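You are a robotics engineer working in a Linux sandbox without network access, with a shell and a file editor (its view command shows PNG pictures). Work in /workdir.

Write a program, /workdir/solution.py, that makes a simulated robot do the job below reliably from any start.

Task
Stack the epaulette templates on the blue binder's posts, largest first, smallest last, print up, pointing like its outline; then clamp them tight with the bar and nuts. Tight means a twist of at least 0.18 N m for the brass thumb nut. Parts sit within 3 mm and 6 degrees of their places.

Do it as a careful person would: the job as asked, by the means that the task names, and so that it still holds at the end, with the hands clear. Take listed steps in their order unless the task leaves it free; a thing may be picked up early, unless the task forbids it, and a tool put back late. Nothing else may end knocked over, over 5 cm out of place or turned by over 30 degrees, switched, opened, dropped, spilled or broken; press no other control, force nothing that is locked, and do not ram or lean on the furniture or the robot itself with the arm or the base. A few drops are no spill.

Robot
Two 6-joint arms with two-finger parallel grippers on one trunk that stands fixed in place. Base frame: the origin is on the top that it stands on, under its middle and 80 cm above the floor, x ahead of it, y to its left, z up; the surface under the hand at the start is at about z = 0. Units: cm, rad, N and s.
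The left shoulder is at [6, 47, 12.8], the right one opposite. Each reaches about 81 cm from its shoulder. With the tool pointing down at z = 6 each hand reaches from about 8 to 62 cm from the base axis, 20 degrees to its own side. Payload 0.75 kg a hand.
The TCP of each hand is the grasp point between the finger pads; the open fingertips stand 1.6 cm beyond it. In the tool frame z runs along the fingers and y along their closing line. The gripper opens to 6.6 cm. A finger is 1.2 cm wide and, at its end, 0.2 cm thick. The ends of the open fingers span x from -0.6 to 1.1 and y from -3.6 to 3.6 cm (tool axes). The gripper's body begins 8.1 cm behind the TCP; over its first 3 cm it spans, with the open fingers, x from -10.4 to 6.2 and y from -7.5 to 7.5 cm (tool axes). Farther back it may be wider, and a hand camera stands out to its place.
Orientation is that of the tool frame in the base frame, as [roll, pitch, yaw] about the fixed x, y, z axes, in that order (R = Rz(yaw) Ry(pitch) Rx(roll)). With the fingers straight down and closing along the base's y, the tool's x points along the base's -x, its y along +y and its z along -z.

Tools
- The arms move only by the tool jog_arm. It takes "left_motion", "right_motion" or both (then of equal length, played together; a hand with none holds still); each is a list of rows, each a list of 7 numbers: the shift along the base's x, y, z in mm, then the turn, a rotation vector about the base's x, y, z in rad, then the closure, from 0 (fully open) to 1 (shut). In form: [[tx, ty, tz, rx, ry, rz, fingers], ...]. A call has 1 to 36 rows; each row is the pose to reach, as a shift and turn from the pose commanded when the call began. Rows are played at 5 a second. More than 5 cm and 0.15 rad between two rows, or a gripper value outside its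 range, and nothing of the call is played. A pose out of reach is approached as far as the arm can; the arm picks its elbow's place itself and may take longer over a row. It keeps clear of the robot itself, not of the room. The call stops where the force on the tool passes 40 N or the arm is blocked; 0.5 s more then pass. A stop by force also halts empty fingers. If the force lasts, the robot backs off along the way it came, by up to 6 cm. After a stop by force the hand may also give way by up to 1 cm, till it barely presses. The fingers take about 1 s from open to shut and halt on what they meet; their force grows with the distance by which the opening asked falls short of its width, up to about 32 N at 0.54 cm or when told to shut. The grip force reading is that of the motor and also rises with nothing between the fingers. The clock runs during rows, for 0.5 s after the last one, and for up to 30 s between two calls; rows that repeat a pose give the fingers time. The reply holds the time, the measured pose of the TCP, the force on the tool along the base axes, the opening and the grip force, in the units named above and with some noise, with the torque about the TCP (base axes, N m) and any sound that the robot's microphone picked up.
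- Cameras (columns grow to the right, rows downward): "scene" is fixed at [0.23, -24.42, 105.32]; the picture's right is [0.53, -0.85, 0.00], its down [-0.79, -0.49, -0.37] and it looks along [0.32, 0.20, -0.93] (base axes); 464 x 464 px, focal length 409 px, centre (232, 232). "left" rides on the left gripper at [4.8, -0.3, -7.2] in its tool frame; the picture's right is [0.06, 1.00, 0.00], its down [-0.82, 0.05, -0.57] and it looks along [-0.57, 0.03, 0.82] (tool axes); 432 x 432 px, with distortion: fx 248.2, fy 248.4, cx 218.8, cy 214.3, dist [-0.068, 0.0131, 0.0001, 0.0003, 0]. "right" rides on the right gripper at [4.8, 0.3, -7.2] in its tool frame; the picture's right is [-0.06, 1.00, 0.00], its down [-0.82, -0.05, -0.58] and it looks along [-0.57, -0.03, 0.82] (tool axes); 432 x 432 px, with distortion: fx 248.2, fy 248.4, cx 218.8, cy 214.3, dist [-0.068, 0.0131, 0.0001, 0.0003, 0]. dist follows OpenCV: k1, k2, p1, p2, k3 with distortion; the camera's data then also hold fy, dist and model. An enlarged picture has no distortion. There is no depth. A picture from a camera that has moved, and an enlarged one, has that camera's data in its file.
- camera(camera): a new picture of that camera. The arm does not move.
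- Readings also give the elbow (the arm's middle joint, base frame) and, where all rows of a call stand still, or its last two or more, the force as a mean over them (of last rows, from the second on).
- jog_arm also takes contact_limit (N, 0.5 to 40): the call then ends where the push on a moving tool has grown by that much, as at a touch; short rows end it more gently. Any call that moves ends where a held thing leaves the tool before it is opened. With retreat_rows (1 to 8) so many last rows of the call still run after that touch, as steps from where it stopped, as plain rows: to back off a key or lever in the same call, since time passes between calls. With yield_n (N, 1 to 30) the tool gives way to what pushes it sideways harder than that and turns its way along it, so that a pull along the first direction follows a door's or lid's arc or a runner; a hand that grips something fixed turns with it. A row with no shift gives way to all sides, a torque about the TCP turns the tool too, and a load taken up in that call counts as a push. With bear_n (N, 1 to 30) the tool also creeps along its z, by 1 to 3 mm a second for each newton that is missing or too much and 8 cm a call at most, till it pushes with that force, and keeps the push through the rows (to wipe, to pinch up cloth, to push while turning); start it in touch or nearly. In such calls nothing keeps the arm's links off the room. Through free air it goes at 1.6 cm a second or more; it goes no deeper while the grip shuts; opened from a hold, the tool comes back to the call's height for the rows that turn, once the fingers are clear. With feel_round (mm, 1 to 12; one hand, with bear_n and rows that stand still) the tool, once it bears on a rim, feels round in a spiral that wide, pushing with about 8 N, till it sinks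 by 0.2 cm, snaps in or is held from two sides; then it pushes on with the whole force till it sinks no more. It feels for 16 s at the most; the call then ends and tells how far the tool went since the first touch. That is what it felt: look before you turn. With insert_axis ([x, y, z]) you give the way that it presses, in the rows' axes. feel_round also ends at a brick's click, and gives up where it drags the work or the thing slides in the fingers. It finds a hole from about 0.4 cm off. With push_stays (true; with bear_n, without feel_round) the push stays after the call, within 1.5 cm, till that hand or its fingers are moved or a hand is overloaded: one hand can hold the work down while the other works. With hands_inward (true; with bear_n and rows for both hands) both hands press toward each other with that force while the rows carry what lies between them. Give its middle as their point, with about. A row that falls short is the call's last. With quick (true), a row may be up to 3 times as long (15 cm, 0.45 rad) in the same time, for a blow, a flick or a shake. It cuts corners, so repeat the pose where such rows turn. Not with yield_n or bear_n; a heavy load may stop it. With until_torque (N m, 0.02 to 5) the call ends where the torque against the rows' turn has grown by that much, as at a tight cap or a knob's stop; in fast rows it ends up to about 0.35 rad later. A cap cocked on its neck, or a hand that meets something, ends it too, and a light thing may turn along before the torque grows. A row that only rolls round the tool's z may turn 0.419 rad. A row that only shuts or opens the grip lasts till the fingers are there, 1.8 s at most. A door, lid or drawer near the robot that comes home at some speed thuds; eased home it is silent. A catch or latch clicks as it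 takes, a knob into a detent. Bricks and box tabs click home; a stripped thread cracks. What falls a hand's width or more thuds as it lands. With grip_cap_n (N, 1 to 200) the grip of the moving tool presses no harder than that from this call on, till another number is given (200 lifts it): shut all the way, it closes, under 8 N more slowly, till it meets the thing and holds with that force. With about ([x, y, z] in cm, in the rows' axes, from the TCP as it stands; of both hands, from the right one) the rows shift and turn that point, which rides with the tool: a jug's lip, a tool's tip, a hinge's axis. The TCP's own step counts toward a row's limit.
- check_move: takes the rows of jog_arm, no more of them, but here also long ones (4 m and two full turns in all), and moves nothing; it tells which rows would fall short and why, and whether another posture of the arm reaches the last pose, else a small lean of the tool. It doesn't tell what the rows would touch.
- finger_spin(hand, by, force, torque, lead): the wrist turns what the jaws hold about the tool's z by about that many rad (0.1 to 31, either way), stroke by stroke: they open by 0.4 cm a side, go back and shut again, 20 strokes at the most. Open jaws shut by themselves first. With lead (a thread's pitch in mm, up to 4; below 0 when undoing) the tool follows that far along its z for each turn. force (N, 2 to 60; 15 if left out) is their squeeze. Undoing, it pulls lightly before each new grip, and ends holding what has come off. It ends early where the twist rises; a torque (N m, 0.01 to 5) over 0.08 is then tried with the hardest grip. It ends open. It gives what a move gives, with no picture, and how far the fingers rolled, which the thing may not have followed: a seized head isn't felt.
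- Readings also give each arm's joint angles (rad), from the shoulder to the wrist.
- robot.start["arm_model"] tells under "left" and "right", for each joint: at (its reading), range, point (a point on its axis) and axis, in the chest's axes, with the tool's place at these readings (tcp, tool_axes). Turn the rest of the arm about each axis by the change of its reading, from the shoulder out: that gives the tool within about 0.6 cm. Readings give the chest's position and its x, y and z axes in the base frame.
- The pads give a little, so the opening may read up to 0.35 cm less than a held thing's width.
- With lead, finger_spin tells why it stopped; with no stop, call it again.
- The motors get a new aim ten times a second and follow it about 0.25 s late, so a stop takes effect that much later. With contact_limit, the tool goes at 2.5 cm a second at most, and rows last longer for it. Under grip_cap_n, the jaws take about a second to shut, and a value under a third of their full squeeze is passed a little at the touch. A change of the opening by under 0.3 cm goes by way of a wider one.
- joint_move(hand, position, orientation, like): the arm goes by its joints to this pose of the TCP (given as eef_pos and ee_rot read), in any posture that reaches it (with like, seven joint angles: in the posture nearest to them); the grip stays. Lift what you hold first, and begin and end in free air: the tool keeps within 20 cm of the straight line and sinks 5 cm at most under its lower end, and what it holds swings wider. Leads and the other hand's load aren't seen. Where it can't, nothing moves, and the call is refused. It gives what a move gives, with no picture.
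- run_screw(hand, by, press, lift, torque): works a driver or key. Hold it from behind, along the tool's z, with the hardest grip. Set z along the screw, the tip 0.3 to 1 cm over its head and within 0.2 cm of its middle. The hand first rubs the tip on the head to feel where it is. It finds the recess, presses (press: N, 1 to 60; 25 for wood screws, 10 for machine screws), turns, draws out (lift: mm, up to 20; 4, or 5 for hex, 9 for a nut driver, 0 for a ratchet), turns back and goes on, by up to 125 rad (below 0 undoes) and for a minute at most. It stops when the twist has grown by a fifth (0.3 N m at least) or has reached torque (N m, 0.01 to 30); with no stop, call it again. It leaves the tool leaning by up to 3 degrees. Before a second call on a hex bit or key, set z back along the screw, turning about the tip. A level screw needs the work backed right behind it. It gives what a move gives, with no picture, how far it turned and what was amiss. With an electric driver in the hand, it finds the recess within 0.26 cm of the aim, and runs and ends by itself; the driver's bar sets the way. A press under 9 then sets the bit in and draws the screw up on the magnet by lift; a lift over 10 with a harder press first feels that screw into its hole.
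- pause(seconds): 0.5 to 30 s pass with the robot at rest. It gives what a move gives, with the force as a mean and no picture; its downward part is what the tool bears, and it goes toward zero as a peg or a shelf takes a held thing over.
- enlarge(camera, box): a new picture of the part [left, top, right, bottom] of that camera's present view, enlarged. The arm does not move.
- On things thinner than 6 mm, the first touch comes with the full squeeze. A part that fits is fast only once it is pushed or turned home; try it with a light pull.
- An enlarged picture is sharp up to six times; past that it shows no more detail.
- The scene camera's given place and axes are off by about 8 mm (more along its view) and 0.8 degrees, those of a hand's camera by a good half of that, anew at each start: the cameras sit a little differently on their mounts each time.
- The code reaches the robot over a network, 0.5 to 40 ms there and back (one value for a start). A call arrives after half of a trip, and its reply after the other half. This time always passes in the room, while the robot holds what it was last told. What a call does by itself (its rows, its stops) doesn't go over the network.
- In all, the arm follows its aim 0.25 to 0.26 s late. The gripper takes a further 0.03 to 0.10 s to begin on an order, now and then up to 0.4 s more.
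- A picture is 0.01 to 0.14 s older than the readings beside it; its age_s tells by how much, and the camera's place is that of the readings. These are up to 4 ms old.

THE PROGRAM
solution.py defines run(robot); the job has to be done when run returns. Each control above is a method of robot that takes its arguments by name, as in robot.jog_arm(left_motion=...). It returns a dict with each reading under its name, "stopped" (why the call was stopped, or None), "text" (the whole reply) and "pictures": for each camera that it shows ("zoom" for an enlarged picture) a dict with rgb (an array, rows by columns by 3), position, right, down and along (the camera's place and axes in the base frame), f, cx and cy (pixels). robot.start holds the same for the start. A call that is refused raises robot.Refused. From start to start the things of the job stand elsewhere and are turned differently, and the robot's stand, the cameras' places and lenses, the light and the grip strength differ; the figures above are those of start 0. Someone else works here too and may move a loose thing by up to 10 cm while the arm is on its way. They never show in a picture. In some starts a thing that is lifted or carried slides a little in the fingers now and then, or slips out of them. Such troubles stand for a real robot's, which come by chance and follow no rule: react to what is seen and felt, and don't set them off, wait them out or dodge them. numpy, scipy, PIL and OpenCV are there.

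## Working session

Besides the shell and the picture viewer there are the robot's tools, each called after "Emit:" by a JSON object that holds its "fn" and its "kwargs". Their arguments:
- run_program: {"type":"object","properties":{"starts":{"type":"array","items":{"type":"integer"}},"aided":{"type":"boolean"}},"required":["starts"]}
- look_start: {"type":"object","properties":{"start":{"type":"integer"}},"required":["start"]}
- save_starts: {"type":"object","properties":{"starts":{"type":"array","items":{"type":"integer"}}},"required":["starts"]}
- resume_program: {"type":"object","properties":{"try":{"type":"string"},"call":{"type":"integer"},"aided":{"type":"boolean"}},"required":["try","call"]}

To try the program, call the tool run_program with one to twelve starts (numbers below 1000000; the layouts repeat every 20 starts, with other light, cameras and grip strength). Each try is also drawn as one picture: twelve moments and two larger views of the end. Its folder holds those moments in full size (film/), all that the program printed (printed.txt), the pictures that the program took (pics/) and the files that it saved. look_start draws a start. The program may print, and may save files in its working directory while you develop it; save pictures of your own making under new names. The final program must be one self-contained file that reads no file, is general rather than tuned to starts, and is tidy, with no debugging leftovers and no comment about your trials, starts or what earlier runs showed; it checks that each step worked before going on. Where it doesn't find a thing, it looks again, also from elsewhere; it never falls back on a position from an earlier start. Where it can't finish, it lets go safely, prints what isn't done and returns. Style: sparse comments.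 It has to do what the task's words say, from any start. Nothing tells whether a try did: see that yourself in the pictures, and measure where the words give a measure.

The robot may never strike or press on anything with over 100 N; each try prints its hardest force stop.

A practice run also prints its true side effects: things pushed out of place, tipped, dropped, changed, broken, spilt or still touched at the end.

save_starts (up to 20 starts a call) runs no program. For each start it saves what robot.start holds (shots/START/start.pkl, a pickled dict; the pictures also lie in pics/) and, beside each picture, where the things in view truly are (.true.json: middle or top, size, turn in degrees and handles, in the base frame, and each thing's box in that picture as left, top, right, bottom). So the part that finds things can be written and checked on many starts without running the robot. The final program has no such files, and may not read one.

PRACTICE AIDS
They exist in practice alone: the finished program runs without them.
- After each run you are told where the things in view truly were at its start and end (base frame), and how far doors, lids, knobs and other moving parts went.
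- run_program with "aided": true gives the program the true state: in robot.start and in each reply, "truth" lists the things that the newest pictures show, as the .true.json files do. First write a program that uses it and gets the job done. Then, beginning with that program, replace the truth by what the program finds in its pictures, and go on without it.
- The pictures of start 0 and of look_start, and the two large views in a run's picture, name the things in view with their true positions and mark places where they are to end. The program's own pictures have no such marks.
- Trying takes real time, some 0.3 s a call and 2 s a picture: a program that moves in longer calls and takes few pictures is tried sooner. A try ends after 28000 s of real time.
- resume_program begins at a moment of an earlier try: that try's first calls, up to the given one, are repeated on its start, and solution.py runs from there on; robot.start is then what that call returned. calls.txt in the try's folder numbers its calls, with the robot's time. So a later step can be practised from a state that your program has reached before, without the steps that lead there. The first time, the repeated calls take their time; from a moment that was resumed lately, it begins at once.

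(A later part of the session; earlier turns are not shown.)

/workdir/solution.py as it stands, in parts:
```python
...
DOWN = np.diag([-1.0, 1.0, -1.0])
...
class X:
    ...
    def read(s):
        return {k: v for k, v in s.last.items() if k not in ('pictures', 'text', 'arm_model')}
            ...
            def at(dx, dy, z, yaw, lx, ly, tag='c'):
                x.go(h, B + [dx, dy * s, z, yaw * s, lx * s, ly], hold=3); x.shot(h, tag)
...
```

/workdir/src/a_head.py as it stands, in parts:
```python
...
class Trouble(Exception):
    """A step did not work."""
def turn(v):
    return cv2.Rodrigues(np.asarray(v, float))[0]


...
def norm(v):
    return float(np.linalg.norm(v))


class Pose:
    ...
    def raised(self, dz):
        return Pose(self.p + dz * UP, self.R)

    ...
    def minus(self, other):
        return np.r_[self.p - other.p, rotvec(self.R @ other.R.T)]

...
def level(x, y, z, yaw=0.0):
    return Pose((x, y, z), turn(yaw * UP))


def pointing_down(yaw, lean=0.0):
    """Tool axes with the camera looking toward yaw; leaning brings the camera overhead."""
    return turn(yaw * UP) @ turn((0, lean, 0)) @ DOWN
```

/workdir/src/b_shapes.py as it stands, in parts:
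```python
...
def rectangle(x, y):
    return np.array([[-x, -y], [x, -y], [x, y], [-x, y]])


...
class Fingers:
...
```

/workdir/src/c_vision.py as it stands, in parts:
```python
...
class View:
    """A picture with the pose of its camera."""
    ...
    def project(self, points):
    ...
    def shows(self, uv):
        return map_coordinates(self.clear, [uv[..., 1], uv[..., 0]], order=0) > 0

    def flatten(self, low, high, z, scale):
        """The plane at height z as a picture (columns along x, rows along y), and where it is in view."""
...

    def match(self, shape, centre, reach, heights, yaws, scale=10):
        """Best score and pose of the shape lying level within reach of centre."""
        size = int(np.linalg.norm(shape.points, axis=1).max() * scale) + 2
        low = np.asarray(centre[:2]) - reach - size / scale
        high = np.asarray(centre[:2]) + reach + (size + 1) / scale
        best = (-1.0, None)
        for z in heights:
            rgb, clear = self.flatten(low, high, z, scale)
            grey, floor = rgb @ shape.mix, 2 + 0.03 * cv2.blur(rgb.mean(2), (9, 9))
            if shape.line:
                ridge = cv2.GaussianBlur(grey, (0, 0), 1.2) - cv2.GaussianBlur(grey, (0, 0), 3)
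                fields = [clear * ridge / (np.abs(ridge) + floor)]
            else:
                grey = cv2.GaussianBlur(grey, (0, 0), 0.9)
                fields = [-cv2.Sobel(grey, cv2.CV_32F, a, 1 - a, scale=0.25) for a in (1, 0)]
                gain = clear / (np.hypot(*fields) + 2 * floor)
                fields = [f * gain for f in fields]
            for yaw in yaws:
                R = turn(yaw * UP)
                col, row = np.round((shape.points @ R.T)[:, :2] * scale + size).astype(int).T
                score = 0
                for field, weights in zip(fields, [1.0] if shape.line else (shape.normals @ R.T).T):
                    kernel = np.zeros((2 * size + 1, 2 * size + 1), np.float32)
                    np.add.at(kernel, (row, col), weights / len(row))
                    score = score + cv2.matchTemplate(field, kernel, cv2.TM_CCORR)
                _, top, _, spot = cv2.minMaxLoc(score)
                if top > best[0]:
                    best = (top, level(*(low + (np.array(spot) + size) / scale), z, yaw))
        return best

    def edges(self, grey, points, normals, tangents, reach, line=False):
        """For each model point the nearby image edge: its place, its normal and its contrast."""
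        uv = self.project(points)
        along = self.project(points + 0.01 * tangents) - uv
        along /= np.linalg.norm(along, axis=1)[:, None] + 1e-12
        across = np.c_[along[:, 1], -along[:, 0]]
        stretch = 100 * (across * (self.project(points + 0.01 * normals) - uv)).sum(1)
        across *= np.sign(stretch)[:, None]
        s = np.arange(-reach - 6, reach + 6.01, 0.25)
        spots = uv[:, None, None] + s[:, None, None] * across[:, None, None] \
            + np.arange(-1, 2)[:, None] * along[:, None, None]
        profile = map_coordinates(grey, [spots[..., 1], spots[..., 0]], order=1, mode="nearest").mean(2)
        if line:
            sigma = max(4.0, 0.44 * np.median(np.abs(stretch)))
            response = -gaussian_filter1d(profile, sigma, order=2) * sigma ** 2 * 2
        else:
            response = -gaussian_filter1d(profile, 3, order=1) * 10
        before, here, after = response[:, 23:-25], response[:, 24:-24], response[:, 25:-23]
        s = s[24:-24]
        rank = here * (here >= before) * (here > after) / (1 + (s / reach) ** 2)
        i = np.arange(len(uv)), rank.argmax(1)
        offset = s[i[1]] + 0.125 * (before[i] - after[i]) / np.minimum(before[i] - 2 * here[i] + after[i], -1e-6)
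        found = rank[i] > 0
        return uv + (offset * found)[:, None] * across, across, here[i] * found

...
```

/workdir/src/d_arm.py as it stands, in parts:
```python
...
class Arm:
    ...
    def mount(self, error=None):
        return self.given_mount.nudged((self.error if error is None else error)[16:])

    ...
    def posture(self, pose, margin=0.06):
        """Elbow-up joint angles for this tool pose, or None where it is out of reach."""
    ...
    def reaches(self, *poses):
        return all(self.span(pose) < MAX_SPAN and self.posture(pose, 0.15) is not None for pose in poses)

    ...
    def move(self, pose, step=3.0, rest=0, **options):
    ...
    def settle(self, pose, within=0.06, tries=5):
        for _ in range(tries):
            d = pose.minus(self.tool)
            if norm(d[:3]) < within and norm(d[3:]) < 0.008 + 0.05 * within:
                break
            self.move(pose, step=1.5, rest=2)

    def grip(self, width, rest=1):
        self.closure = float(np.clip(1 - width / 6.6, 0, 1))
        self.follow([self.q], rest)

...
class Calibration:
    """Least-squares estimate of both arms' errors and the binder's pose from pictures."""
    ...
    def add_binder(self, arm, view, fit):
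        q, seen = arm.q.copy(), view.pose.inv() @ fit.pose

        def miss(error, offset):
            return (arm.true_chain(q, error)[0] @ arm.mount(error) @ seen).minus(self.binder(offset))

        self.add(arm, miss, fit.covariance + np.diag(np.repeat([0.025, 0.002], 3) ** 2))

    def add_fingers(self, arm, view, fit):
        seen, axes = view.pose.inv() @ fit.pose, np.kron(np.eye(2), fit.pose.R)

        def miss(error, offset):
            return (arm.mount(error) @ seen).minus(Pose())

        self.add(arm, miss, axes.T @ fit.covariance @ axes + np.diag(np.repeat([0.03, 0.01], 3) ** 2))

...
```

```bash
cd /workdir; python3 - <<'E'
import re
s=open('src/c_vision.py').read()
a=s.index('    def match(self'); b=s.index('    def edges(self')
s=s[:a]+'''    def match(self, shape, centre, reach, heights, yaws, scale=10, count=1):
        """The best (score, pose) pairs for the shape lying level within reach of centre."""
        size = int(np.linalg.norm(shape.points, axis=1).max() * scale) + 2
        low = np.asarray(centre[:2]) - reach - size / scale
        high = np.asarray(centre[:2]) + reach + (size + 1) / scale
        best, choice, choices = -1.0, 0, []
        for z in heights:
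            rgb, clear = self.flatten(low, high, z, scale)
            grey, floor = rgb @ shape.mix, 2 + 0.03 * cv2.blur(rgb.mean(2), (9, 9))
            if shape.line:
                ridge = cv2.GaussianBlur(grey, (0, 0), 1.2) - cv2.GaussianBlur(grey, (0, 0), 3)
                fields = [clear * ridge / (np.abs(ridge) + floor)]
            else:
                grey = cv2.GaussianBlur(grey, (0, 0), 0.9)
                fields = [-cv2.Sobel(grey, cv2.CV_32F, a, 1 - a, scale=0.25) for a in (1, 0)]
                gain = clear / (np.hypot(*fields) + 2 * floor)
                fields = [f * gain for f in fields]
            for yaw in yaws:
                R = turn(yaw * UP)
                col, row = np.round((shape.points @ R.T)[:, :2] * scale + size).astype(int).T
                score = 0
                for field, weights in zip(fields, [1.0] if shape.line else (shape.normals @ R.T).T):
                    kernel = np.zeros((2 * size + 1, 2 * size + 1), np.float32)
                    np.add.at(kernel, (row, col), weights / len(row))
                    score = score + cv2.matchTemplate(field, kernel, cv2.TM_CCORR)
                choice, best = np.where(score > best, len(choices), choice), np.maximum(score, best)
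                choices.append((z, yaw))
        found = []
        for _ in range(count):
            _, top, _, spot = cv2.minMaxLoc(best)
            found.append((top, level(*(low + (np.array(spot) + size) / scale), *choices[choice[spot[::-1]]])))
            cv2.circle(best, spot, int(2.4 * scale), -1.0, -1)
        return found

'''+s[b:]
open('src/c_vision.py','w').write(s)
E
cat > src/e_find.py <<'E'
# ---------------------------------------------------------------- finding things

TABLE_TILES = [(x, y) for x in (22, 50) for y in (6, 34, -22)]
TILE_REACH = 15.0
ALL_ROUND = np.radians(np.arange(0, 360, 4))


def around(value, spread, count):
    return value + np.linspace(-spread, spread, count)


def identify_template(view, guess, slack):
    """Which template lies near the guess, and its fit."""
    fits = []
    for shape in TEMPLATES:
        pose = view.match(shape, guess.p, 1.2, [guess.p[2]], around(guess.yaw, 0.06, 5))[0][1]
        fits.append(view.fit(shape, pose, slack))
    k = int(np.argmax([fit.support for fit in fits]))
    return TEMPLATES[k], fits[k]


def spot_flat_parts(view, centre, reach):
    """Yields (shape, fit) for the templates and the bar that a distant view shows."""
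    slack = (0.3, 0.3, 0.3, 0.02, 0.02, 0.05)
    for score, pose in view.match(TEMPLATES[2], centre, reach, [1.8], ALL_ROUND, 5, 7):
        if score > 0.42:
            shape, fit = identify_template(view, pose, slack)
            if fit.good(0.55):
                yield shape, fit
    score, pose = view.match(BAR, centre, reach, [2.2], ALL_ROUND[:45], 7)[0]
    fit = view.fit(BAR, pose, slack)
    if score > 0.45 and fit.good(0.55):
        yield BAR, fit


class SceneCamera:
    def __init__(self, robot):
        self.robot = robot
        self.shift = np.zeros(3)
        self.whole = View(robot.start["pictures"]["scene"])

    def look(self):
        self.whole = View(self.robot.camera(camera="scene")["pictures"]["scene"])
        return self.whole

    def enlarge(self, centre, reach):
        """Enlarged view of a square of the table, or None where that is out of the picture."""
        uv = self.whole.project(np.c_[rectangle(reach, reach) + centre[:2], np.ones(4)] - self.shift)
        rows, columns = self.whole.clear.shape
        low, high = np.maximum(uv.min(0), 0), np.minimum(uv.max(0), (columns, rows))
        if np.any(high - low < 24):
            return None
        reply = self.robot.enlarge(camera="scene", box=[int(v) for v in (*low, *high)])
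        view = View(reply["pictures"]["zoom"])
        view.pose = Pose(view.pose.p + self.shift, view.pose.R)
        return view


E
cat > src/f_job.py <<'E'
# ---------------------------------------------------------------- the job

class Job:
    def __init__(self, robot):
        self.robot = robot
        self.arms = [Arm(robot, "left"), Arm(robot, "right")]
        self.scene = SceneCamera(robot)
        self.calibration, self.calibrated, self.busy = None, [], None
        self.places, self.stacked = {}, []

    @property
    def binder(self):
        return self.calibration.binder()

    def on_posts(self, z):
        return self.binder.raised(z - PLATE_Z)

    @property
    def stack_top(self):
        return PLATE_Z + sum(shape.thickness for shape in self.stacked)

    # moving about

    def travel(self, arm, pose, rest=0):
        """Goes to the pose, over the posts where the way is long."""
        here = arm.tool
        if norm((pose.p - here.p)[:2]) > 3 or norm(pose.minus(here)[3:]) > 0.4:
            height = max(POST_Z + 4.0, min(pose.p[2], here.p[2]))
            for via in (here, pose):
                above = via.raised(height - via.p[2])
                if via.p[2] < height - 0.8 and arm.posture(above) is not None:
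                    self.go(arm, above)
        self.go(arm, pose, rest=rest)

    def go(self, arm, pose, **options):
        stopped = arm.move(pose, **options)
        if stopped:
            raise Trouble(f"the {arm.side} arm was stopped: {stopped}")

    def park(self, arm, wide=False):
        tool = arm.tool
        if wide:
            self.travel(arm, Pose((30, 52 * arm.sign, 25), DOWN))
        else:
            self.travel(arm, Pose((28, 44 * arm.sign, 19), pointing_down(np.pi / 2 * arm.sign)))
        if self.busy is arm:
            self.busy = None

    def take_turn(self, arm):
        if self.busy not in (None, arm):
            self.park(self.busy)
        self.busy = arm
        if arm not in self.calibrated:
            self.calibrate(arm)

    # looking

    def find_binder(self):
        for wide in (False, True):
            for arm in self.arms:
                self.park(arm, wide=True)
            score, pose = self.scene.look().match(PLATE, (35, 0), np.array([27, 42]), [PLATE_Z],
                                                  np.radians(np.arange(0, 180, 4)), 4)[0]
            if score > 0.45:
                view = self.scene.enlarge(pose.p, 11)
                yaws = np.r_[around(pose.yaw, 0.09, 7), around(pose.yaw + np.pi, 0.09, 7)]
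                score, pose = view.match(OUTLINE, pose.p, 1.5, [PLATE_Z], yaws)[0]
                print("binder", score, pose.p, np.degrees(pose.yaw))  #DBG
                if score > 0.3:
                    self.calibration = Calibration(self.arms, pose)
                    return
        raise Trouble("the binder was not found")

    def survey(self):
        for arm in self.arms:
            if arm.tool.p[1] * arm.sign < 48:
                self.park(arm, wide=True)
        self.scene.shift = self.binder.p - self.calibration.first.p
        best = {}
        for centre in TABLE_TILES:
            view = self.scene.enlarge(centre, TILE_REACH + 6)
            if view is None:
                continue
            for shape, fit in spot_flat_parts(view, centre, TILE_REACH):
                print("  spotted", shape.name, fit.pose.p, f"{np.degrees(fit.pose.yaw):.0f} {fit.support:.2f} {fit.seen:.2f}")  #DBG
                if fit.support * fit.seen > best.get(shape, 0) and shape not in self.stacked:
                    best[shape] = fit.support * fit.seen
                    self.places[shape] = Pose(fit.pose.p - self.scene.shift, fit.pose.R)

    def sight_binder(self, arm, reach=0.6):
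        """Looks at the binder's outline and refines the calibration with it."""
        view, guess = arm.look(), self.binder
        if reach > 1:
            guess = view.match(OUTLINE, guess.p, reach, around(PLATE_Z, 1.2, 5), around(guess.yaw, 0.2, 15))[0][1]
            guess = view.fit(OUTLINE, guess, (0.8, 0.08), (12, 9, 6)).pose
        fit = view.fit(OUTLINE, guess)
        print(f"  binder {arm.side} {fit.support:.2f} {fit.seen:.2f}", (fit.pose.raised(4.8).minus(self.on_posts(POST_Z)) * np.repeat([10, 57.3], 3)).round(1), (fit.pose((0, 0, 4.8)) - self.on_posts(POST_Z).p).round(2) * 10)  #DBG
        if not fit.good(0.6):
            return None
        self.calibration.add_binder(arm, view, fit)
        return view

    def sight_fingers(self, arm, view):
        view.clear[3:-3, 3:-3] = 1
        fingers = Fingers(arm.width)
        fit = view.fit(fingers, view.pose @ arm.mount().inv(), (0.5, 0.004), (24, 16, 10, 6, 4, 2.5, 2))
        print(f"  fingers {arm.side} {fit.support:.2f}", (view.pose.inv() @ fit.pose).inv().minus(arm.given_mount).round(3))  #DBG
        if fit.good(0.6):
            self.calibration.add_fingers(arm, view, fit)

    def calibrate(self, arm):
        arm.grip(6.6, 0) if arm.closure else None
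        good = 0
        for height, spin, lean in ((15, 0, 0.45), (12, -1.3, 0.3), (11.5, -0.6, 0.0), (10.5, 0, 0.3)):
            while True:
                axes = pointing_down(arm.sign * np.pi / 2, lean) @ turn(-arm.sign * spin * UP)
                pose = Pose(self.binder.p + (0, 0, height - PLATE_Z), axes)
                if arm.reaches(pose) or lean > 0.75:
                    break
                lean += 0.05
            self.travel(arm, pose, rest=4)
            view = self.sight_binder(arm, 4.0 if good == 0 else 1.5)
            if view is not None:
                good += 1
                if good <= 2:
                    self.sight_fingers(arm, view)
        if good < 2:
            raise Trouble(f"the {arm.side} hand's camera does not find the binder")
        print("  errors", np.degrees(arm.error[:6]).round(1), arm.error[16:19].round(2), self.binder.p.round(2), np.degrees(self.binder.yaw).round(1))  #DBG
        self.calibrated.append(arm)

    # templates and bar

    def flat_grasp(self, shape, flip, lean):
        """Tool pose in the part's frame: tips across its width, just past its lower face."""
        axes = pointing_down(flip * np.pi, lean)
        lowest = 0.15 - shape.thickness if shape is BAR else -0.25 - shape.thickness
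        tips = np.array([0 if shape is BAR else -0.4, 0, lowest + TIP_HALF * abs(np.sin(lean))])
        return Pose(tips - axes @ (TIP_X - 0.5 * np.tan(lean), 0, TIP_Z) + 0.5 * np.tan(lean) * axes[2, 0] * -UP, axes)

    def plan_flat(self, shape, place):
        """The arm and grasp, as upright as may be, that reach both the part and the posts."""
        arms = sorted(self.arms, key=lambda arm: norm(place.p - arm.pivots[1]))
        for leans in ((0.15, 0.25, 0.35, 0.45, 0.55, 0.65), (0.0, -0.15, -0.3)):
            for arm in arms:
                for lean in leans:
                    for flip in (0, 1):
                        grasp = self.flat_grasp(shape, flip, lean)
                        ends = place, place.raised(7), self.on_posts(PLATE_Z), self.on_posts(POST_Z + 2.5)
                        facing = (self.binder @ grasp).R[1, 0] * arm.sign < 0
                        if facing and arm.reaches(*[end @ grasp for end in ends]):
                            return arm, grasp
        raise Trouble(f"the {shape.name} is out of reach")

    def sight_flat(self, arm, shape, guess, reach):
        view = arm.look()
        score, pose = view.match(shape, guess.p, reach, [guess.p[2]], around(guess.yaw, 0.12, 9))[0]
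        slack = (0.4, 0.04)
        found, fit = (shape, view.fit(shape, pose, slack)) if shape is BAR else identify_template(view, pose, slack)
        print(f"  sight {found.name} {score:.2f} {fit.support:.2f} {fit.seen:.2f}", fit.pose.p.round(2), np.degrees([fit.pose.yaw, fit.pose.tilt]).round(1))  #DBG
        if found is not shape or not fit.good():
            raise Trouble(f"the {shape.name} is not where it was")
        return level(*fit.pose.p, fit.pose.yaw) if fit.pose.tilt < 0.07 else fit.pose

    def pick_flat(self, shape):
        place = self.places[shape]
        place = level(*(place.p + self.scene.shift)[:2], PAD_Z + shape.thickness, place.yaw)
        if shape is BAR and np.cos(place.yaw - self.binder.yaw) < 0:
            place = level(*place.p, place.yaw + np.pi)
        arm, grasp = self.plan_flat(shape, place)
        self.take_turn(arm)
        arm.closure = 0.0
        self.travel(arm, place.raised(6) @ grasp, rest=3)
        place = self.sight_flat(arm, shape, place, 3.0)
        self.go(arm, place.raised(1.3) @ grasp, step=2.0, rest=3)
        place = self.sight_flat(arm, shape, place, 1.0)
        arm.settle(place.raised(0.3) @ grasp, 0.3, 2)
        arm.settle(place @ grasp, 0.1, 4)
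        print("  at grasp", ((place @ grasp).minus(arm.tool) * np.repeat([10, 57.3], 3)).round(1))  #DBG
        arm.grip(0)
        print("  width", arm.width, shape.width)  #DBG
        if abs(arm.width - shape.width) > 0.6:
            raise Trouble(f"the fingers missed the {shape.name}")
        hold = arm.tool.inv() @ place
        self.go(arm, arm.tool.raised(2.0), step=1.0)
        return arm, hold

    def sight_held(self, arm, shape, hold):
        """The part's pose in the hand."""
        view, tool = arm.look(), arm.tool
        fit = view.fit(shape, tool @ hold, (0.6, 0.1), (16, 10, 6, 4, 2.5, 2))
        print(f"  held {fit.support:.2f} {fit.seen:.2f}", (fit.pose.minus(tool @ hold) * np.repeat([10, 57.3], 3)).round(1), "sd", (np.sqrt(np.diag(fit.covariance)) * np.repeat([10, 57.3], 3)).round(2))  #DBG
        if not fit.good(0.55):
            raise Trouble(f"the {shape.name} is not in the hand")
        return tool.inv() @ fit.pose

    def thread_flat(self, arm, shape, hold):
        def tool_for(gap):
            return self.on_posts(POST_Z + gap + shape.thickness) @ hold.inv()

        self.go(arm, arm.tool.raised(tool_for(2.0).p[2] - arm.tool.p[2]))
        self.go(arm, tool_for(2.0))
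        self.go(arm, tool_for(1.0), step=1.0, rest=3)
        hold = self.sight_held(arm, shape, hold)
        for gap in (0.7, 0.4, 0.2, -0.1, -0.5, -0.9):
            arm.move(tool_for(gap), step=0.5, rest=2)
            print(f"  gap {gap}", (arm.tool.minus(tool_for(gap)) * np.repeat([10, 57.3], 3)).round(1), arm.force, arm.reply["stopped"])  #DBG
            if gap == 0.2:
                arm.settle(tool_for(gap), 0.06, 3)
                print(f"  gap {gap}", (arm.tool.minus(tool_for(gap)) * np.repeat([10, 57.3], 3)).round(1), arm.force)  #DBG
                arm.look()  #DBG
        hold = self.sight_held(arm, shape, hold)
        tips = (tool_for(0))([[TIP_X - TIP_HALF, 0, TIP_Z], [TIP_X + TIP_HALF, 0, TIP_Z]])[:, 2].min()
        end = self.stack_top - POST_Z + max(POST_Z - tips, 0) + 0.05
        for gap in np.linspace(-0.9, end, int((-0.9 - end) / 1.2) + 2)[1:]:
            arm.move(tool_for(gap), step=0.6, rest=1)
            print(f"  gap {gap:.1f}", (arm.tool.minus(tool_for(gap)) * np.repeat([10, 57.3], 3)).round(1), arm.force, arm.reply["stopped"])  #DBG
        arm.grip(min(shape.width + 1.6, 6.6))
        arm.closure = 0.0
        self.go(arm, tool_for(2.0), step=1.5, rest=3)
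        self.stacked.append(shape)
        view = self.sight_binder(arm)
        if view is not None:  #DBG
            fit = view.fit(shape, self.on_posts(self.stack_top), (0.2, 0.02))  #DBG
            print(f"  placed {fit.support:.2f} {fit.seen:.2f}", (fit.pose.minus(self.on_posts(self.stack_top)) * np.repeat([10, 57.3], 3)).round(1))  #DBG

    def do(self):
        self.find_binder()
        self.survey()
        self.take_turn(self.arms[0])
        self.scene.shift = self.binder.p - self.calibration.first.p
        for shape in TEMPLATES + [BAR]:
            print(shape.name, self.arms[0].reply["t"], self.arms[1].reply["t"])  #DBG
            arm, hold = self.pick_flat(shape)
            self.thread_flat(arm, shape, hold)


def run(robot):
    job = Job(robot)
    job.do()
E
cat > dev/tail.py <<'E'


# ---- development only
import pickle as _pk, traceback as _tb, builtins as _bi
np.set_printoptions(precision=2, suppress=True, linewidth=170)
_log = []
class _Rec:
    def __init__(s, r): s._r = r; s.start = r.start; s.Refused = r.Refused; s.n = 0
    def __getattr__(s, name):
        f = getattr(s._r, name)
        def g(**k):
            r = f(**k); s.n += 1
            _log.append(dict(kind='call', n=s.n, name=name, args=k, reply={a: b for a, b in r.items() if a != 'truth'}))
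            return r
        return g
_rec = None
_out = []
def print(*a):
    _out.append(f"[{_rec.n}] " + " ".join(str(x) for x in a))
_look = Arm.look
def _look2(self):
    v = _look(self); _log.append(dict(kind='view', n=_rec.n, side=self.side, pose=(v.pose.p, v.pose.R), tool=(self.tool.p, self.tool.R), width=self.width)); return v
Arm.look = _look2
_run = run
def run(robot):
    global _rec
    _rec = _Rec(robot); _log.append(dict(kind='start', reply=dict(robot.start)))
    try:
        _run(_rec)
    except Exception:
        print(_tb.format_exc()); _bi.print('EXC', _tb.format_exc()[-300:])
    finally:
        _pk.dump(_log, open('log.pkl', 'wb')); open('out.txt', 'w').write("\n".join(_out) + "\n")
E
cat > dev/build.sh <<'E'
#!/bin/bash
cd /workdir
if [ "$1" = final ]; then cat src/*.py | grep -v '#DBG' > solution.py; else cat src/*.py $2 dev/tail.py > solution.py; fi
python3 -c "import ast;ast.parse(open('solution.py').read())"; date
E
chmod +x dev/build.sh
python3 - <<'E'
s=open('/workdir/src/f_job.py').read()
old=s[s.index('        tips = np.array([0 if'):s.index('    def plan_flat')]
new='''        tips = np.array([0 if shape is BAR else -0.4, 0, lowest + TIP_HALF * abs(np.sin(lean))])
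        return Pose(tips - axes @ (TIP_X, 0, TIP_Z), axes)

'''
open('/workdir/src/f_job.py','w').write(s.replace(old,new))
E
dev/build.sh
```

```text
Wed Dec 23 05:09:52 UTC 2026
```

Emit:
{"fn": "run_program", "kwargs": {"starts": [1,14]}}

```text
start 1: the program ran to its end; ended at 41 s after 31 calls; force stops 0; side effects: none; picture: runs/007_start1/film.png
truly, at the start (base frame, cm): epaulette template middle [31.5, 25.8, 1.9], turned -90.0 degrees; epaulette template middle [23.5, -17.8, 1.9], turned -90.0 degrees; epaulette template middle [39.5, -17.8, 1.9], turned -90.0 degrees; epaulette template middle [23.5, 25.8, 1.9], turned -90.0 degrees; epaulette template middle [39.5, 25.8, 1.9], turned -90.0 degrees; epaulette template middle [31.5, -17.8, 1.9], turned -90.0 degrees; clamp bar middle [24.0, 4.0, 2.1], turned -90.0 degrees; brass thumb nut middle [52.6, 11.5, 0.7], turned -157.0 degrees; brass thumb nut middle [20.2, -8.3, 1.6], turned -89.0 degrees; template binder middle [34.5, 4.0, 3.9], turned -90.0 degrees; template board middle [31.5, 4.0, 0.9], turned -90.0 degrees; iron pattern weight middle [24.0, 40.0, 2.4], turned 90.0 degrees; rubber stamp middle [43.0, 41.0, 3.9], turned 115.0 degrees; iron pattern weight middle [31.5, 44.5, 2.4], turned 90.0 degrees; pencil middle [60.0, 28.0, 0.4], turned 158.0 degrees; tape measure middle [57.4, -29.7, 0.8], its own corners [[62.9, -55.5, 1.2], [50.6, 6.6, 1.6], [50.6, 6.5, 0.0], [62.8, -54.4, 0.0]], 50% lying open
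truly, at the end (base frame, cm): epaulette template middle [31.6, 26.3, 1.9], turned -89.0 degrees; epaulette template middle [23.5, -17.8, 1.9], turned -90.0 degrees; epaulette template middle [39.5, -17.8, 1.9], turned -90.0 degrees; epaulette template middle [23.5, 25.8, 1.9], turned -90.0 degrees; epaulette template middle [39.5, 25.8, 1.9], turned -90.0 degrees; epaulette template middle [31.5, -17.8, 1.9], turned -90.0 degrees; clamp bar middle [24.0, 4.0, 2.1], turned -90.0 degrees; brass thumb nut middle [52.6, 11.5, 0.7], turned -157.0 degrees; brass thumb nut middle [20.2, -8.3, 1.6], turned -89.0 degrees; iron pattern weight middle [24.0, 40.0, 2.4], turned 90.0 degrees; template binder middle [34.5, 4.0, 3.9], turned -90.0 degrees; template board middle [31.5, 4.0, 0.9], turned -90.0 degrees; rubber stamp middle [43.0, 41.0, 3.9], turned 115.0 degrees; iron pattern weight middle [31.5, 44.5, 2.4], turned 90.0 degrees; blank pattern card middle [31.2, -46.5, 0.1], turned 90.0 degrees; eraser middle [55.0, 40.0, 0.6], turned 140.0 degrees
EXC , tool_for(2.0))
    ~~~~~~~^^^^^^^^^^^^^^^^^^^^
  File "solution.py", line 600, in go
    raise Trouble(f"the {arm.side} arm was stopped: {stopped}")
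<run_path>.Trouble: the left arm was stopped: stopped in row 4 (left hand): the held thing left the tool; the commanded pose is now the measured one

start 14: the program ran to its end; ended at 49 s after 30 calls; force stops 0; side effects: none; picture: runs/007_start14/film.png
truly, at the start (base frame, cm): epaulette template middle [31.5, 35.8, 1.9], turned -90.0 degrees; epaulette template middle [23.5, -7.8, 1.9], turned -90.0 degrees; epaulette template middle [39.5, -7.8, 1.9], turned -90.0 degrees; epaulette template middle [23.5, 35.8, 1.9], turned -90.0 degrees; epaulette template middle [39.5, 35.8, 1.9], turned -90.0 degrees; epaulette template middle [31.5, -7.8, 1.9], turned -90.0 degrees; clamp bar middle [24.0, 14.0, 2.1], turned -90.0 degrees; brass thumb nut middle [26.1, 3.0, 1.6], turned -33.0 degrees; brass thumb nut middle [33.8, 0.7, 1.6], turned 77.0 degrees; template binder middle [34.5, 14.0, 3.9], turned -90.0 degrees; template board middle [31.5, 14.0, 0.9], turned -90.0 degrees; iron pattern weight middle [24.0, 50.0, 2.4], turned 90.0 degrees; rubber stamp middle [43.0, 51.0, 3.9], turned 115.0 degrees; iron pattern weight middle [31.5, 54.5, 2.4], turned 90.0 degrees; pen pot middle [25.0, 64.0, 4.9], turned 90.0 degrees; eraser middle [55.0, 50.0, 0.6], turned 140.0 degrees
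truly, at the end (base frame, cm): epaulette template middle [31.5, 35.8, 1.9], turned -90.0 degrees; epaulette template middle [23.5, -7.8, 1.9], turned -90.0 degrees; epaulette template middle [39.5, -7.8, 1.9], turned -90.0 degrees; epaulette template middle [23.5, 35.8, 1.9], turned -90.0 degrees; epaulette template middle [39.5, 35.8, 1.9], turned -90.0 degrees; epaulette template middle [31.5, -7.8, 1.9], turned -90.0 degrees; clamp bar middle [24.0, 14.0, 2.1], turned -90.0 degrees; brass thumb nut middle [26.1, 3.0, 1.6], turned -33.0 degrees; brass thumb nut middle [33.8, 0.7, 1.6], turned 77.0 degrees; iron pattern weight middle [24.0, 50.0, 2.4], turned 90.0 degrees; iron pattern weight middle [31.5, 54.5, 2.4], turned 90.0 degrees; rubber stamp middle [43.0, 51.0, 3.9], turned 115.0 degrees; template board middle [31.5, 14.0, 0.9], turned -90.0 degrees; pen pot middle [25.0, 64.0, 4.9], turned 90.0 degrees; template binder middle [34.5, 14.0, 3.9], turned -90.0 degrees; blank pattern card middle [31.2, -36.5, 0.1], turned 90.0 degrees
EXC e)
                ~~~~~~~~~~~~~~^^^^^^^
  File "solution.py", line 736, in pick_flat
    place = self.sight_flat(arm, shape, place, 3.0)
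  File "solution.py", line 724, in sight_flat
    raise Trouble(f"the {shape.name} is not where it was")
<run_path>.Trouble: the template 3XL is not where it was
```

```bash
cd /workdir; head -75 runs/007_start1/out.txt; tail -5 runs/007_start1/out.txt; tail -12 runs/007_start14/out.txt
```

```text
[4] binder 0.8865395188331604 [34.25  3.35  2.1 ] -89.71887338539251
[5]   spotted clamp bar [23.83  3.41  2.2 ] 91 1.00 1.00
[6]   spotted template L [22.99 25.1   2.26] -89 1.00 1.00
[6]   spotted template 3XL [31.   25.17  2.2 ] -89 1.00 1.00
[7]   spotted template 2XL [ 23.23 -18.47   2.71] -90 1.00 1.00
[9]   spotted template M [39.06 25.26  2.08] -89 1.00 1.00
[9]   spotted template 3XL [39.63 27.75  1.94] -90 0.56 1.00
[10]   spotted template XL [ 39.28 -18.36   2.52] -90 1.00 1.00
[12]   binder left 1.00 1.00 [ 1.7  2.9 -0.   0.1 -1.1 -2.2] [ 0.8  2.8 -0. ]
[12]   fingers left 0.87 [-0.27 -0.27 -0.11  0.    0.   -0.  ]
[14]   binder left 1.00 0.86 [ 0.5  0.2  0.1  0.2 -0.3  0.1] [0.2 0.  0.1]
[14]   fingers left 0.92 [-0.26 -0.25 -0.12  0.    0.    0.  ]
[16]   binder left 1.00 0.95 [-0.7  1.   0.2  0.3  0.5  0.1] [-0.3  0.8  0.2]
[18]   binder left 1.00 1.00 [-0.1 -0.2  0.3 -0.2  0.  -0. ] [-0.1 -0.   0.3]
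[18]   errors [ 0.   0.1  0.2  0.7 -0.   1.4] [-0.26 -0.24 -0.13] [34.21  3.77  2.1 ] -90.4
[18] template 3XL 25.6 6.7
[21]   sight template 3XL 0.81 1.00 0.95 [31.29 25.65  2.2 ] [-90.4   0.4]
[23]   sight template 3XL 0.76 1.00 0.88 [31.27 25.61  2.15] [-90.4   0.2]
[27]   at grasp [ 0.4  0.  -0.1  0.1  0.2 -0.2]
[28]   width 5.08 5.155
[31] Traceback (most recent call last):
  File "solution.py", line 831, in run
    _run(_rec)
    ~~~~^^^^^^
  File "solution.py", line 802, in run
    job.do()
    ~~~~~~^^
  File "solution.py", line 797, in do
    self.thread_flat(arm, shape, hold)
    ~~~~~~~~~~~~~~~~^^^^^^^^^^^^^^^^^^
  File "solution.py", line 764, in thread_flat
    self.go(arm, tool_for(2.0))
    ~~~~~~~^^^^^^^^^^^^^^^^^^^^
  File "solution.py", line 600, in go
    raise Trouble(f"the {arm.side} arm was stopped: {stopped}")
<run_path>.Trouble: the left arm was stopped: stopped in row 4 (left hand): the held thing left the tool; the commanded pose is now the measured one

    ~~~~~~~^^^^^^^^^^^^^^^^^^^^
  File "solution.py", line 600, in go
    raise Trouble(f"the {arm.side} arm was stopped: {stopped}")
<run_path>.Trouble: the left arm was stopped: stopped in row 4 (left hand): the held thing left the tool; the commanded pose is now the measured one

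  File "solution.py", line 802, in run
    job.do()
    ~~~~~~^^
  File "solution.py", line 796, in do
    arm, hold = self.pick_flat(shape)
                ~~~~~~~~~~~~~~^^^^^^^
  File "solution.py", line 736, in pick_flat
    place = self.sight_flat(arm, shape, place, 3.0)
  File "solution.py", line 724, in sight_flat
    raise Trouble(f"the {shape.name} is not where it was")
<run_path>.Trouble: the template 3XL is not where it was
```

```bash
cd /workdir && wc -l src/*.py dev/*.py && cat src/a_head.py src/b_shapes.py
```

```text
   78 src/a_head.py
   79 src/b_shapes.py
  148 src/c_vision.py
  199 src/d_arm.py
   58 src/e_find.py
  240 src/f_job.py
   35 dev/base.py
   17 dev/cam.py
   42 dev/fit0.py
   27 dev/kin.py
    6 dev/lib.py
    9 dev/mont.py
   33 dev/tail.py
  971 total
"""Stack the epaulette templates on the binder's posts and clamp them with the bar and nuts.

Lengths are in cm. A flat part's frame has its origin on the top face, midway between the holes,
with x toward the point and z up.
"""
import cv2
import numpy as np
from scipy.ndimage import gaussian_filter1d, map_coordinates
from scipy.spatial.transform import Rotation

UP = np.array([0.0, 0.0, 1.0])
DOWN = np.diag([-1.0, 1.0, -1.0])

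BOARD_Z, PAD_Z, PLATE_Z, POST_Z = 0.9, 1.7, 2.1, 6.9
HOLE_X = 3.0
SIZES = ["3XL", "2XL", "XL", "L", "M", "S"]
NUT_RADIUS, NUT_HEIGHT, NUT_RIM, NUT_BORE = 1.38, 1.4, 1.0, 0.41
PITCH_MM = 1.25


class Trouble(Exception):
    """A step did not work."""


def turn(v):
    return cv2.Rodrigues(np.asarray(v, float))[0]


def rotvec(R):
    return Rotation.from_matrix(R).as_rotvec()


def norm(v):
    return float(np.linalg.norm(v))


class Pose:
    def __init__(self, p=(0, 0, 0), R=None):
        self.p = np.array(p, float)
        self.R = np.eye(3) if R is None else R

    def __matmul__(self, other):
        return Pose(self.R @ other.p + self.p, self.R @ other.R)

    def __call__(self, points):
        return np.asarray(points, float) @ self.R.T + self.p

    def inv(self):
        return Pose(-self.R.T @ self.p, self.R.T)

    def raised(self, dz):
        return Pose(self.p + dz * UP, self.R)

    def nudged(self, d):
        """Shifted by d[:3] and turned about its origin by d[3:], in the outer frame's axes."""
        return Pose(self.p + d[:3], turn(d[3:]) @ self.R)

    def minus(self, other):
        return np.r_[self.p - other.p, rotvec(self.R @ other.R.T)]

    @property
    def yaw(self):
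        return float(np.arctan2(self.R[1, 0], self.R[0, 0]))

    @property
    def tilt(self):
        return float(np.arccos(np.clip(self.R[2, 2], -1, 1)))


def level(x, y, z, yaw=0.0):
    return Pose((x, y, z), turn(yaw * UP))


def pointing_down(yaw, lean=0.0):
    """Tool axes with the camera looking toward yaw; leaning brings the camera overhead."""
    return turn(yaw * UP) @ turn((0, lean, 0)) @ DOWN


# ---------------------------------------------------------------- shapes

def polygon_edges(corners, step=0.25):
    points, normals = [], []
    for a, b in zip(corners, np.roll(corners, -1, 0)):
        length = norm(b - a)
        d = (b - a) / length
        for s in np.linspace(step, length - step, int(length / step) - 1):
            points.append([*(a + s * d), 0])
            normals.append([d[1], -d[0], 0])
    return np.array(points), np.array(normals)


def circle_edges(x, radius, count, z=0.0):
    a = np.arange(count) * 2 * np.pi / count
    normals = np.c_[np.cos(a), np.sin(a), 0 * a]
    return radius * normals + (x, 0, z), normals


def pentagon(back, shoulder, tip, back_half, shoulder_half):
    return np.array([[back, -back_half], [shoulder, -shoulder_half], [tip, 0],
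                     [shoulder, shoulder_half], [back, back_half]])


def rectangle(x, y):
    return np.array([[-x, -y], [x, -y], [x, y], [-x, y]])


class Shape:
    """Edge points of a flat face. Normals point to where the colour mix falls, unless it is a drawn line."""

    def __init__(self, name, corners, mix, thickness=0.0, hole=0.0, line=False, shiny=False):
        self.name, self.corners, self.mix = name, corners, np.float32(mix)
        self.thickness, self.line, self.shiny = thickness, line, shiny
        self.points, self.normals = polygon_edges(corners)
        for x in (-HOLE_X, HOLE_X) if hole else ():
            points, normals = circle_edges(x, hole, 20)
            self.points, self.normals = np.r_[self.points, points], np.r_[self.normals, -normals]
        self.tangents = np.cross(UP, self.normals)
        self.width = float(np.interp(0, corners[:2, 0], -2 * corners[:2, 1]))


def template_shape(k):
    half, side = 6.9 - 0.3 * k, 2.75 - 0.15 * k
    corners = pentagon(-half, half - 1.8, half, side, side - 0.3)
    return Shape(f"template {SIZES[k]}", corners, (0, 1, 0), 0.4, 0.45)


PLATE = Shape("binder", rectangle(8, 4), (-1, 0, 1))
OUTLINE = Shape("binder outline", pentagon(-7.31, 5.47, 7.25, 3.22, 2.91), (1, 0, 0), line=True)
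TEMPLATES = [template_shape(k) for k in range(len(SIZES))]
BAR = Shape("clamp bar", rectangle(4.7, 1.3), (-0.5, 0, 1), 0.8, 0.46, shiny=True)

TIP_X, TIP_HALF, TIP_Z = 0.33, 0.5, 1.645


def finger_contour(width, side):
    """Corners of a finger as the hand's camera sees it, in the tool frame."""
    corners = np.array([[1.36, 1.31, -1], [0.825, 0.165, TIP_Z], [0.825, 0, TIP_Z],
                        [-0.17, 0, TIP_Z], [-1.09, 0.25, -1]])
    return (corners + (0, width / 2, 0)) * (1, side, 1)


class Fingers:
    mix, line, shiny = np.float32((0.33, 0.33, 0.33)), False, False

    def __init__(self, width):
        points, normals, tangents = [], [], []
        for side in (-1, 1):
            c = finger_contour(width, side)
            for a, b, inward, spots in ((c[0], c[1], (-1, 0, 0), np.linspace(0, 0.9, 12)),
                                        (c[2], c[3], (0, side, 0), np.linspace(0.25, 0.75, 6)),
                                        (c[3], c[4], (0, side, 0), np.linspace(0.1, 1, 12))):
                points += [a + s * (b - a) for s in spots]
                normals += [inward] * len(spots)
                tangents += [(b - a) / norm(b - a)] * len(spots)
        self.points, self.normals, self.tangents = np.array(points), np.array(normals, float), np.array(tangents)
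```

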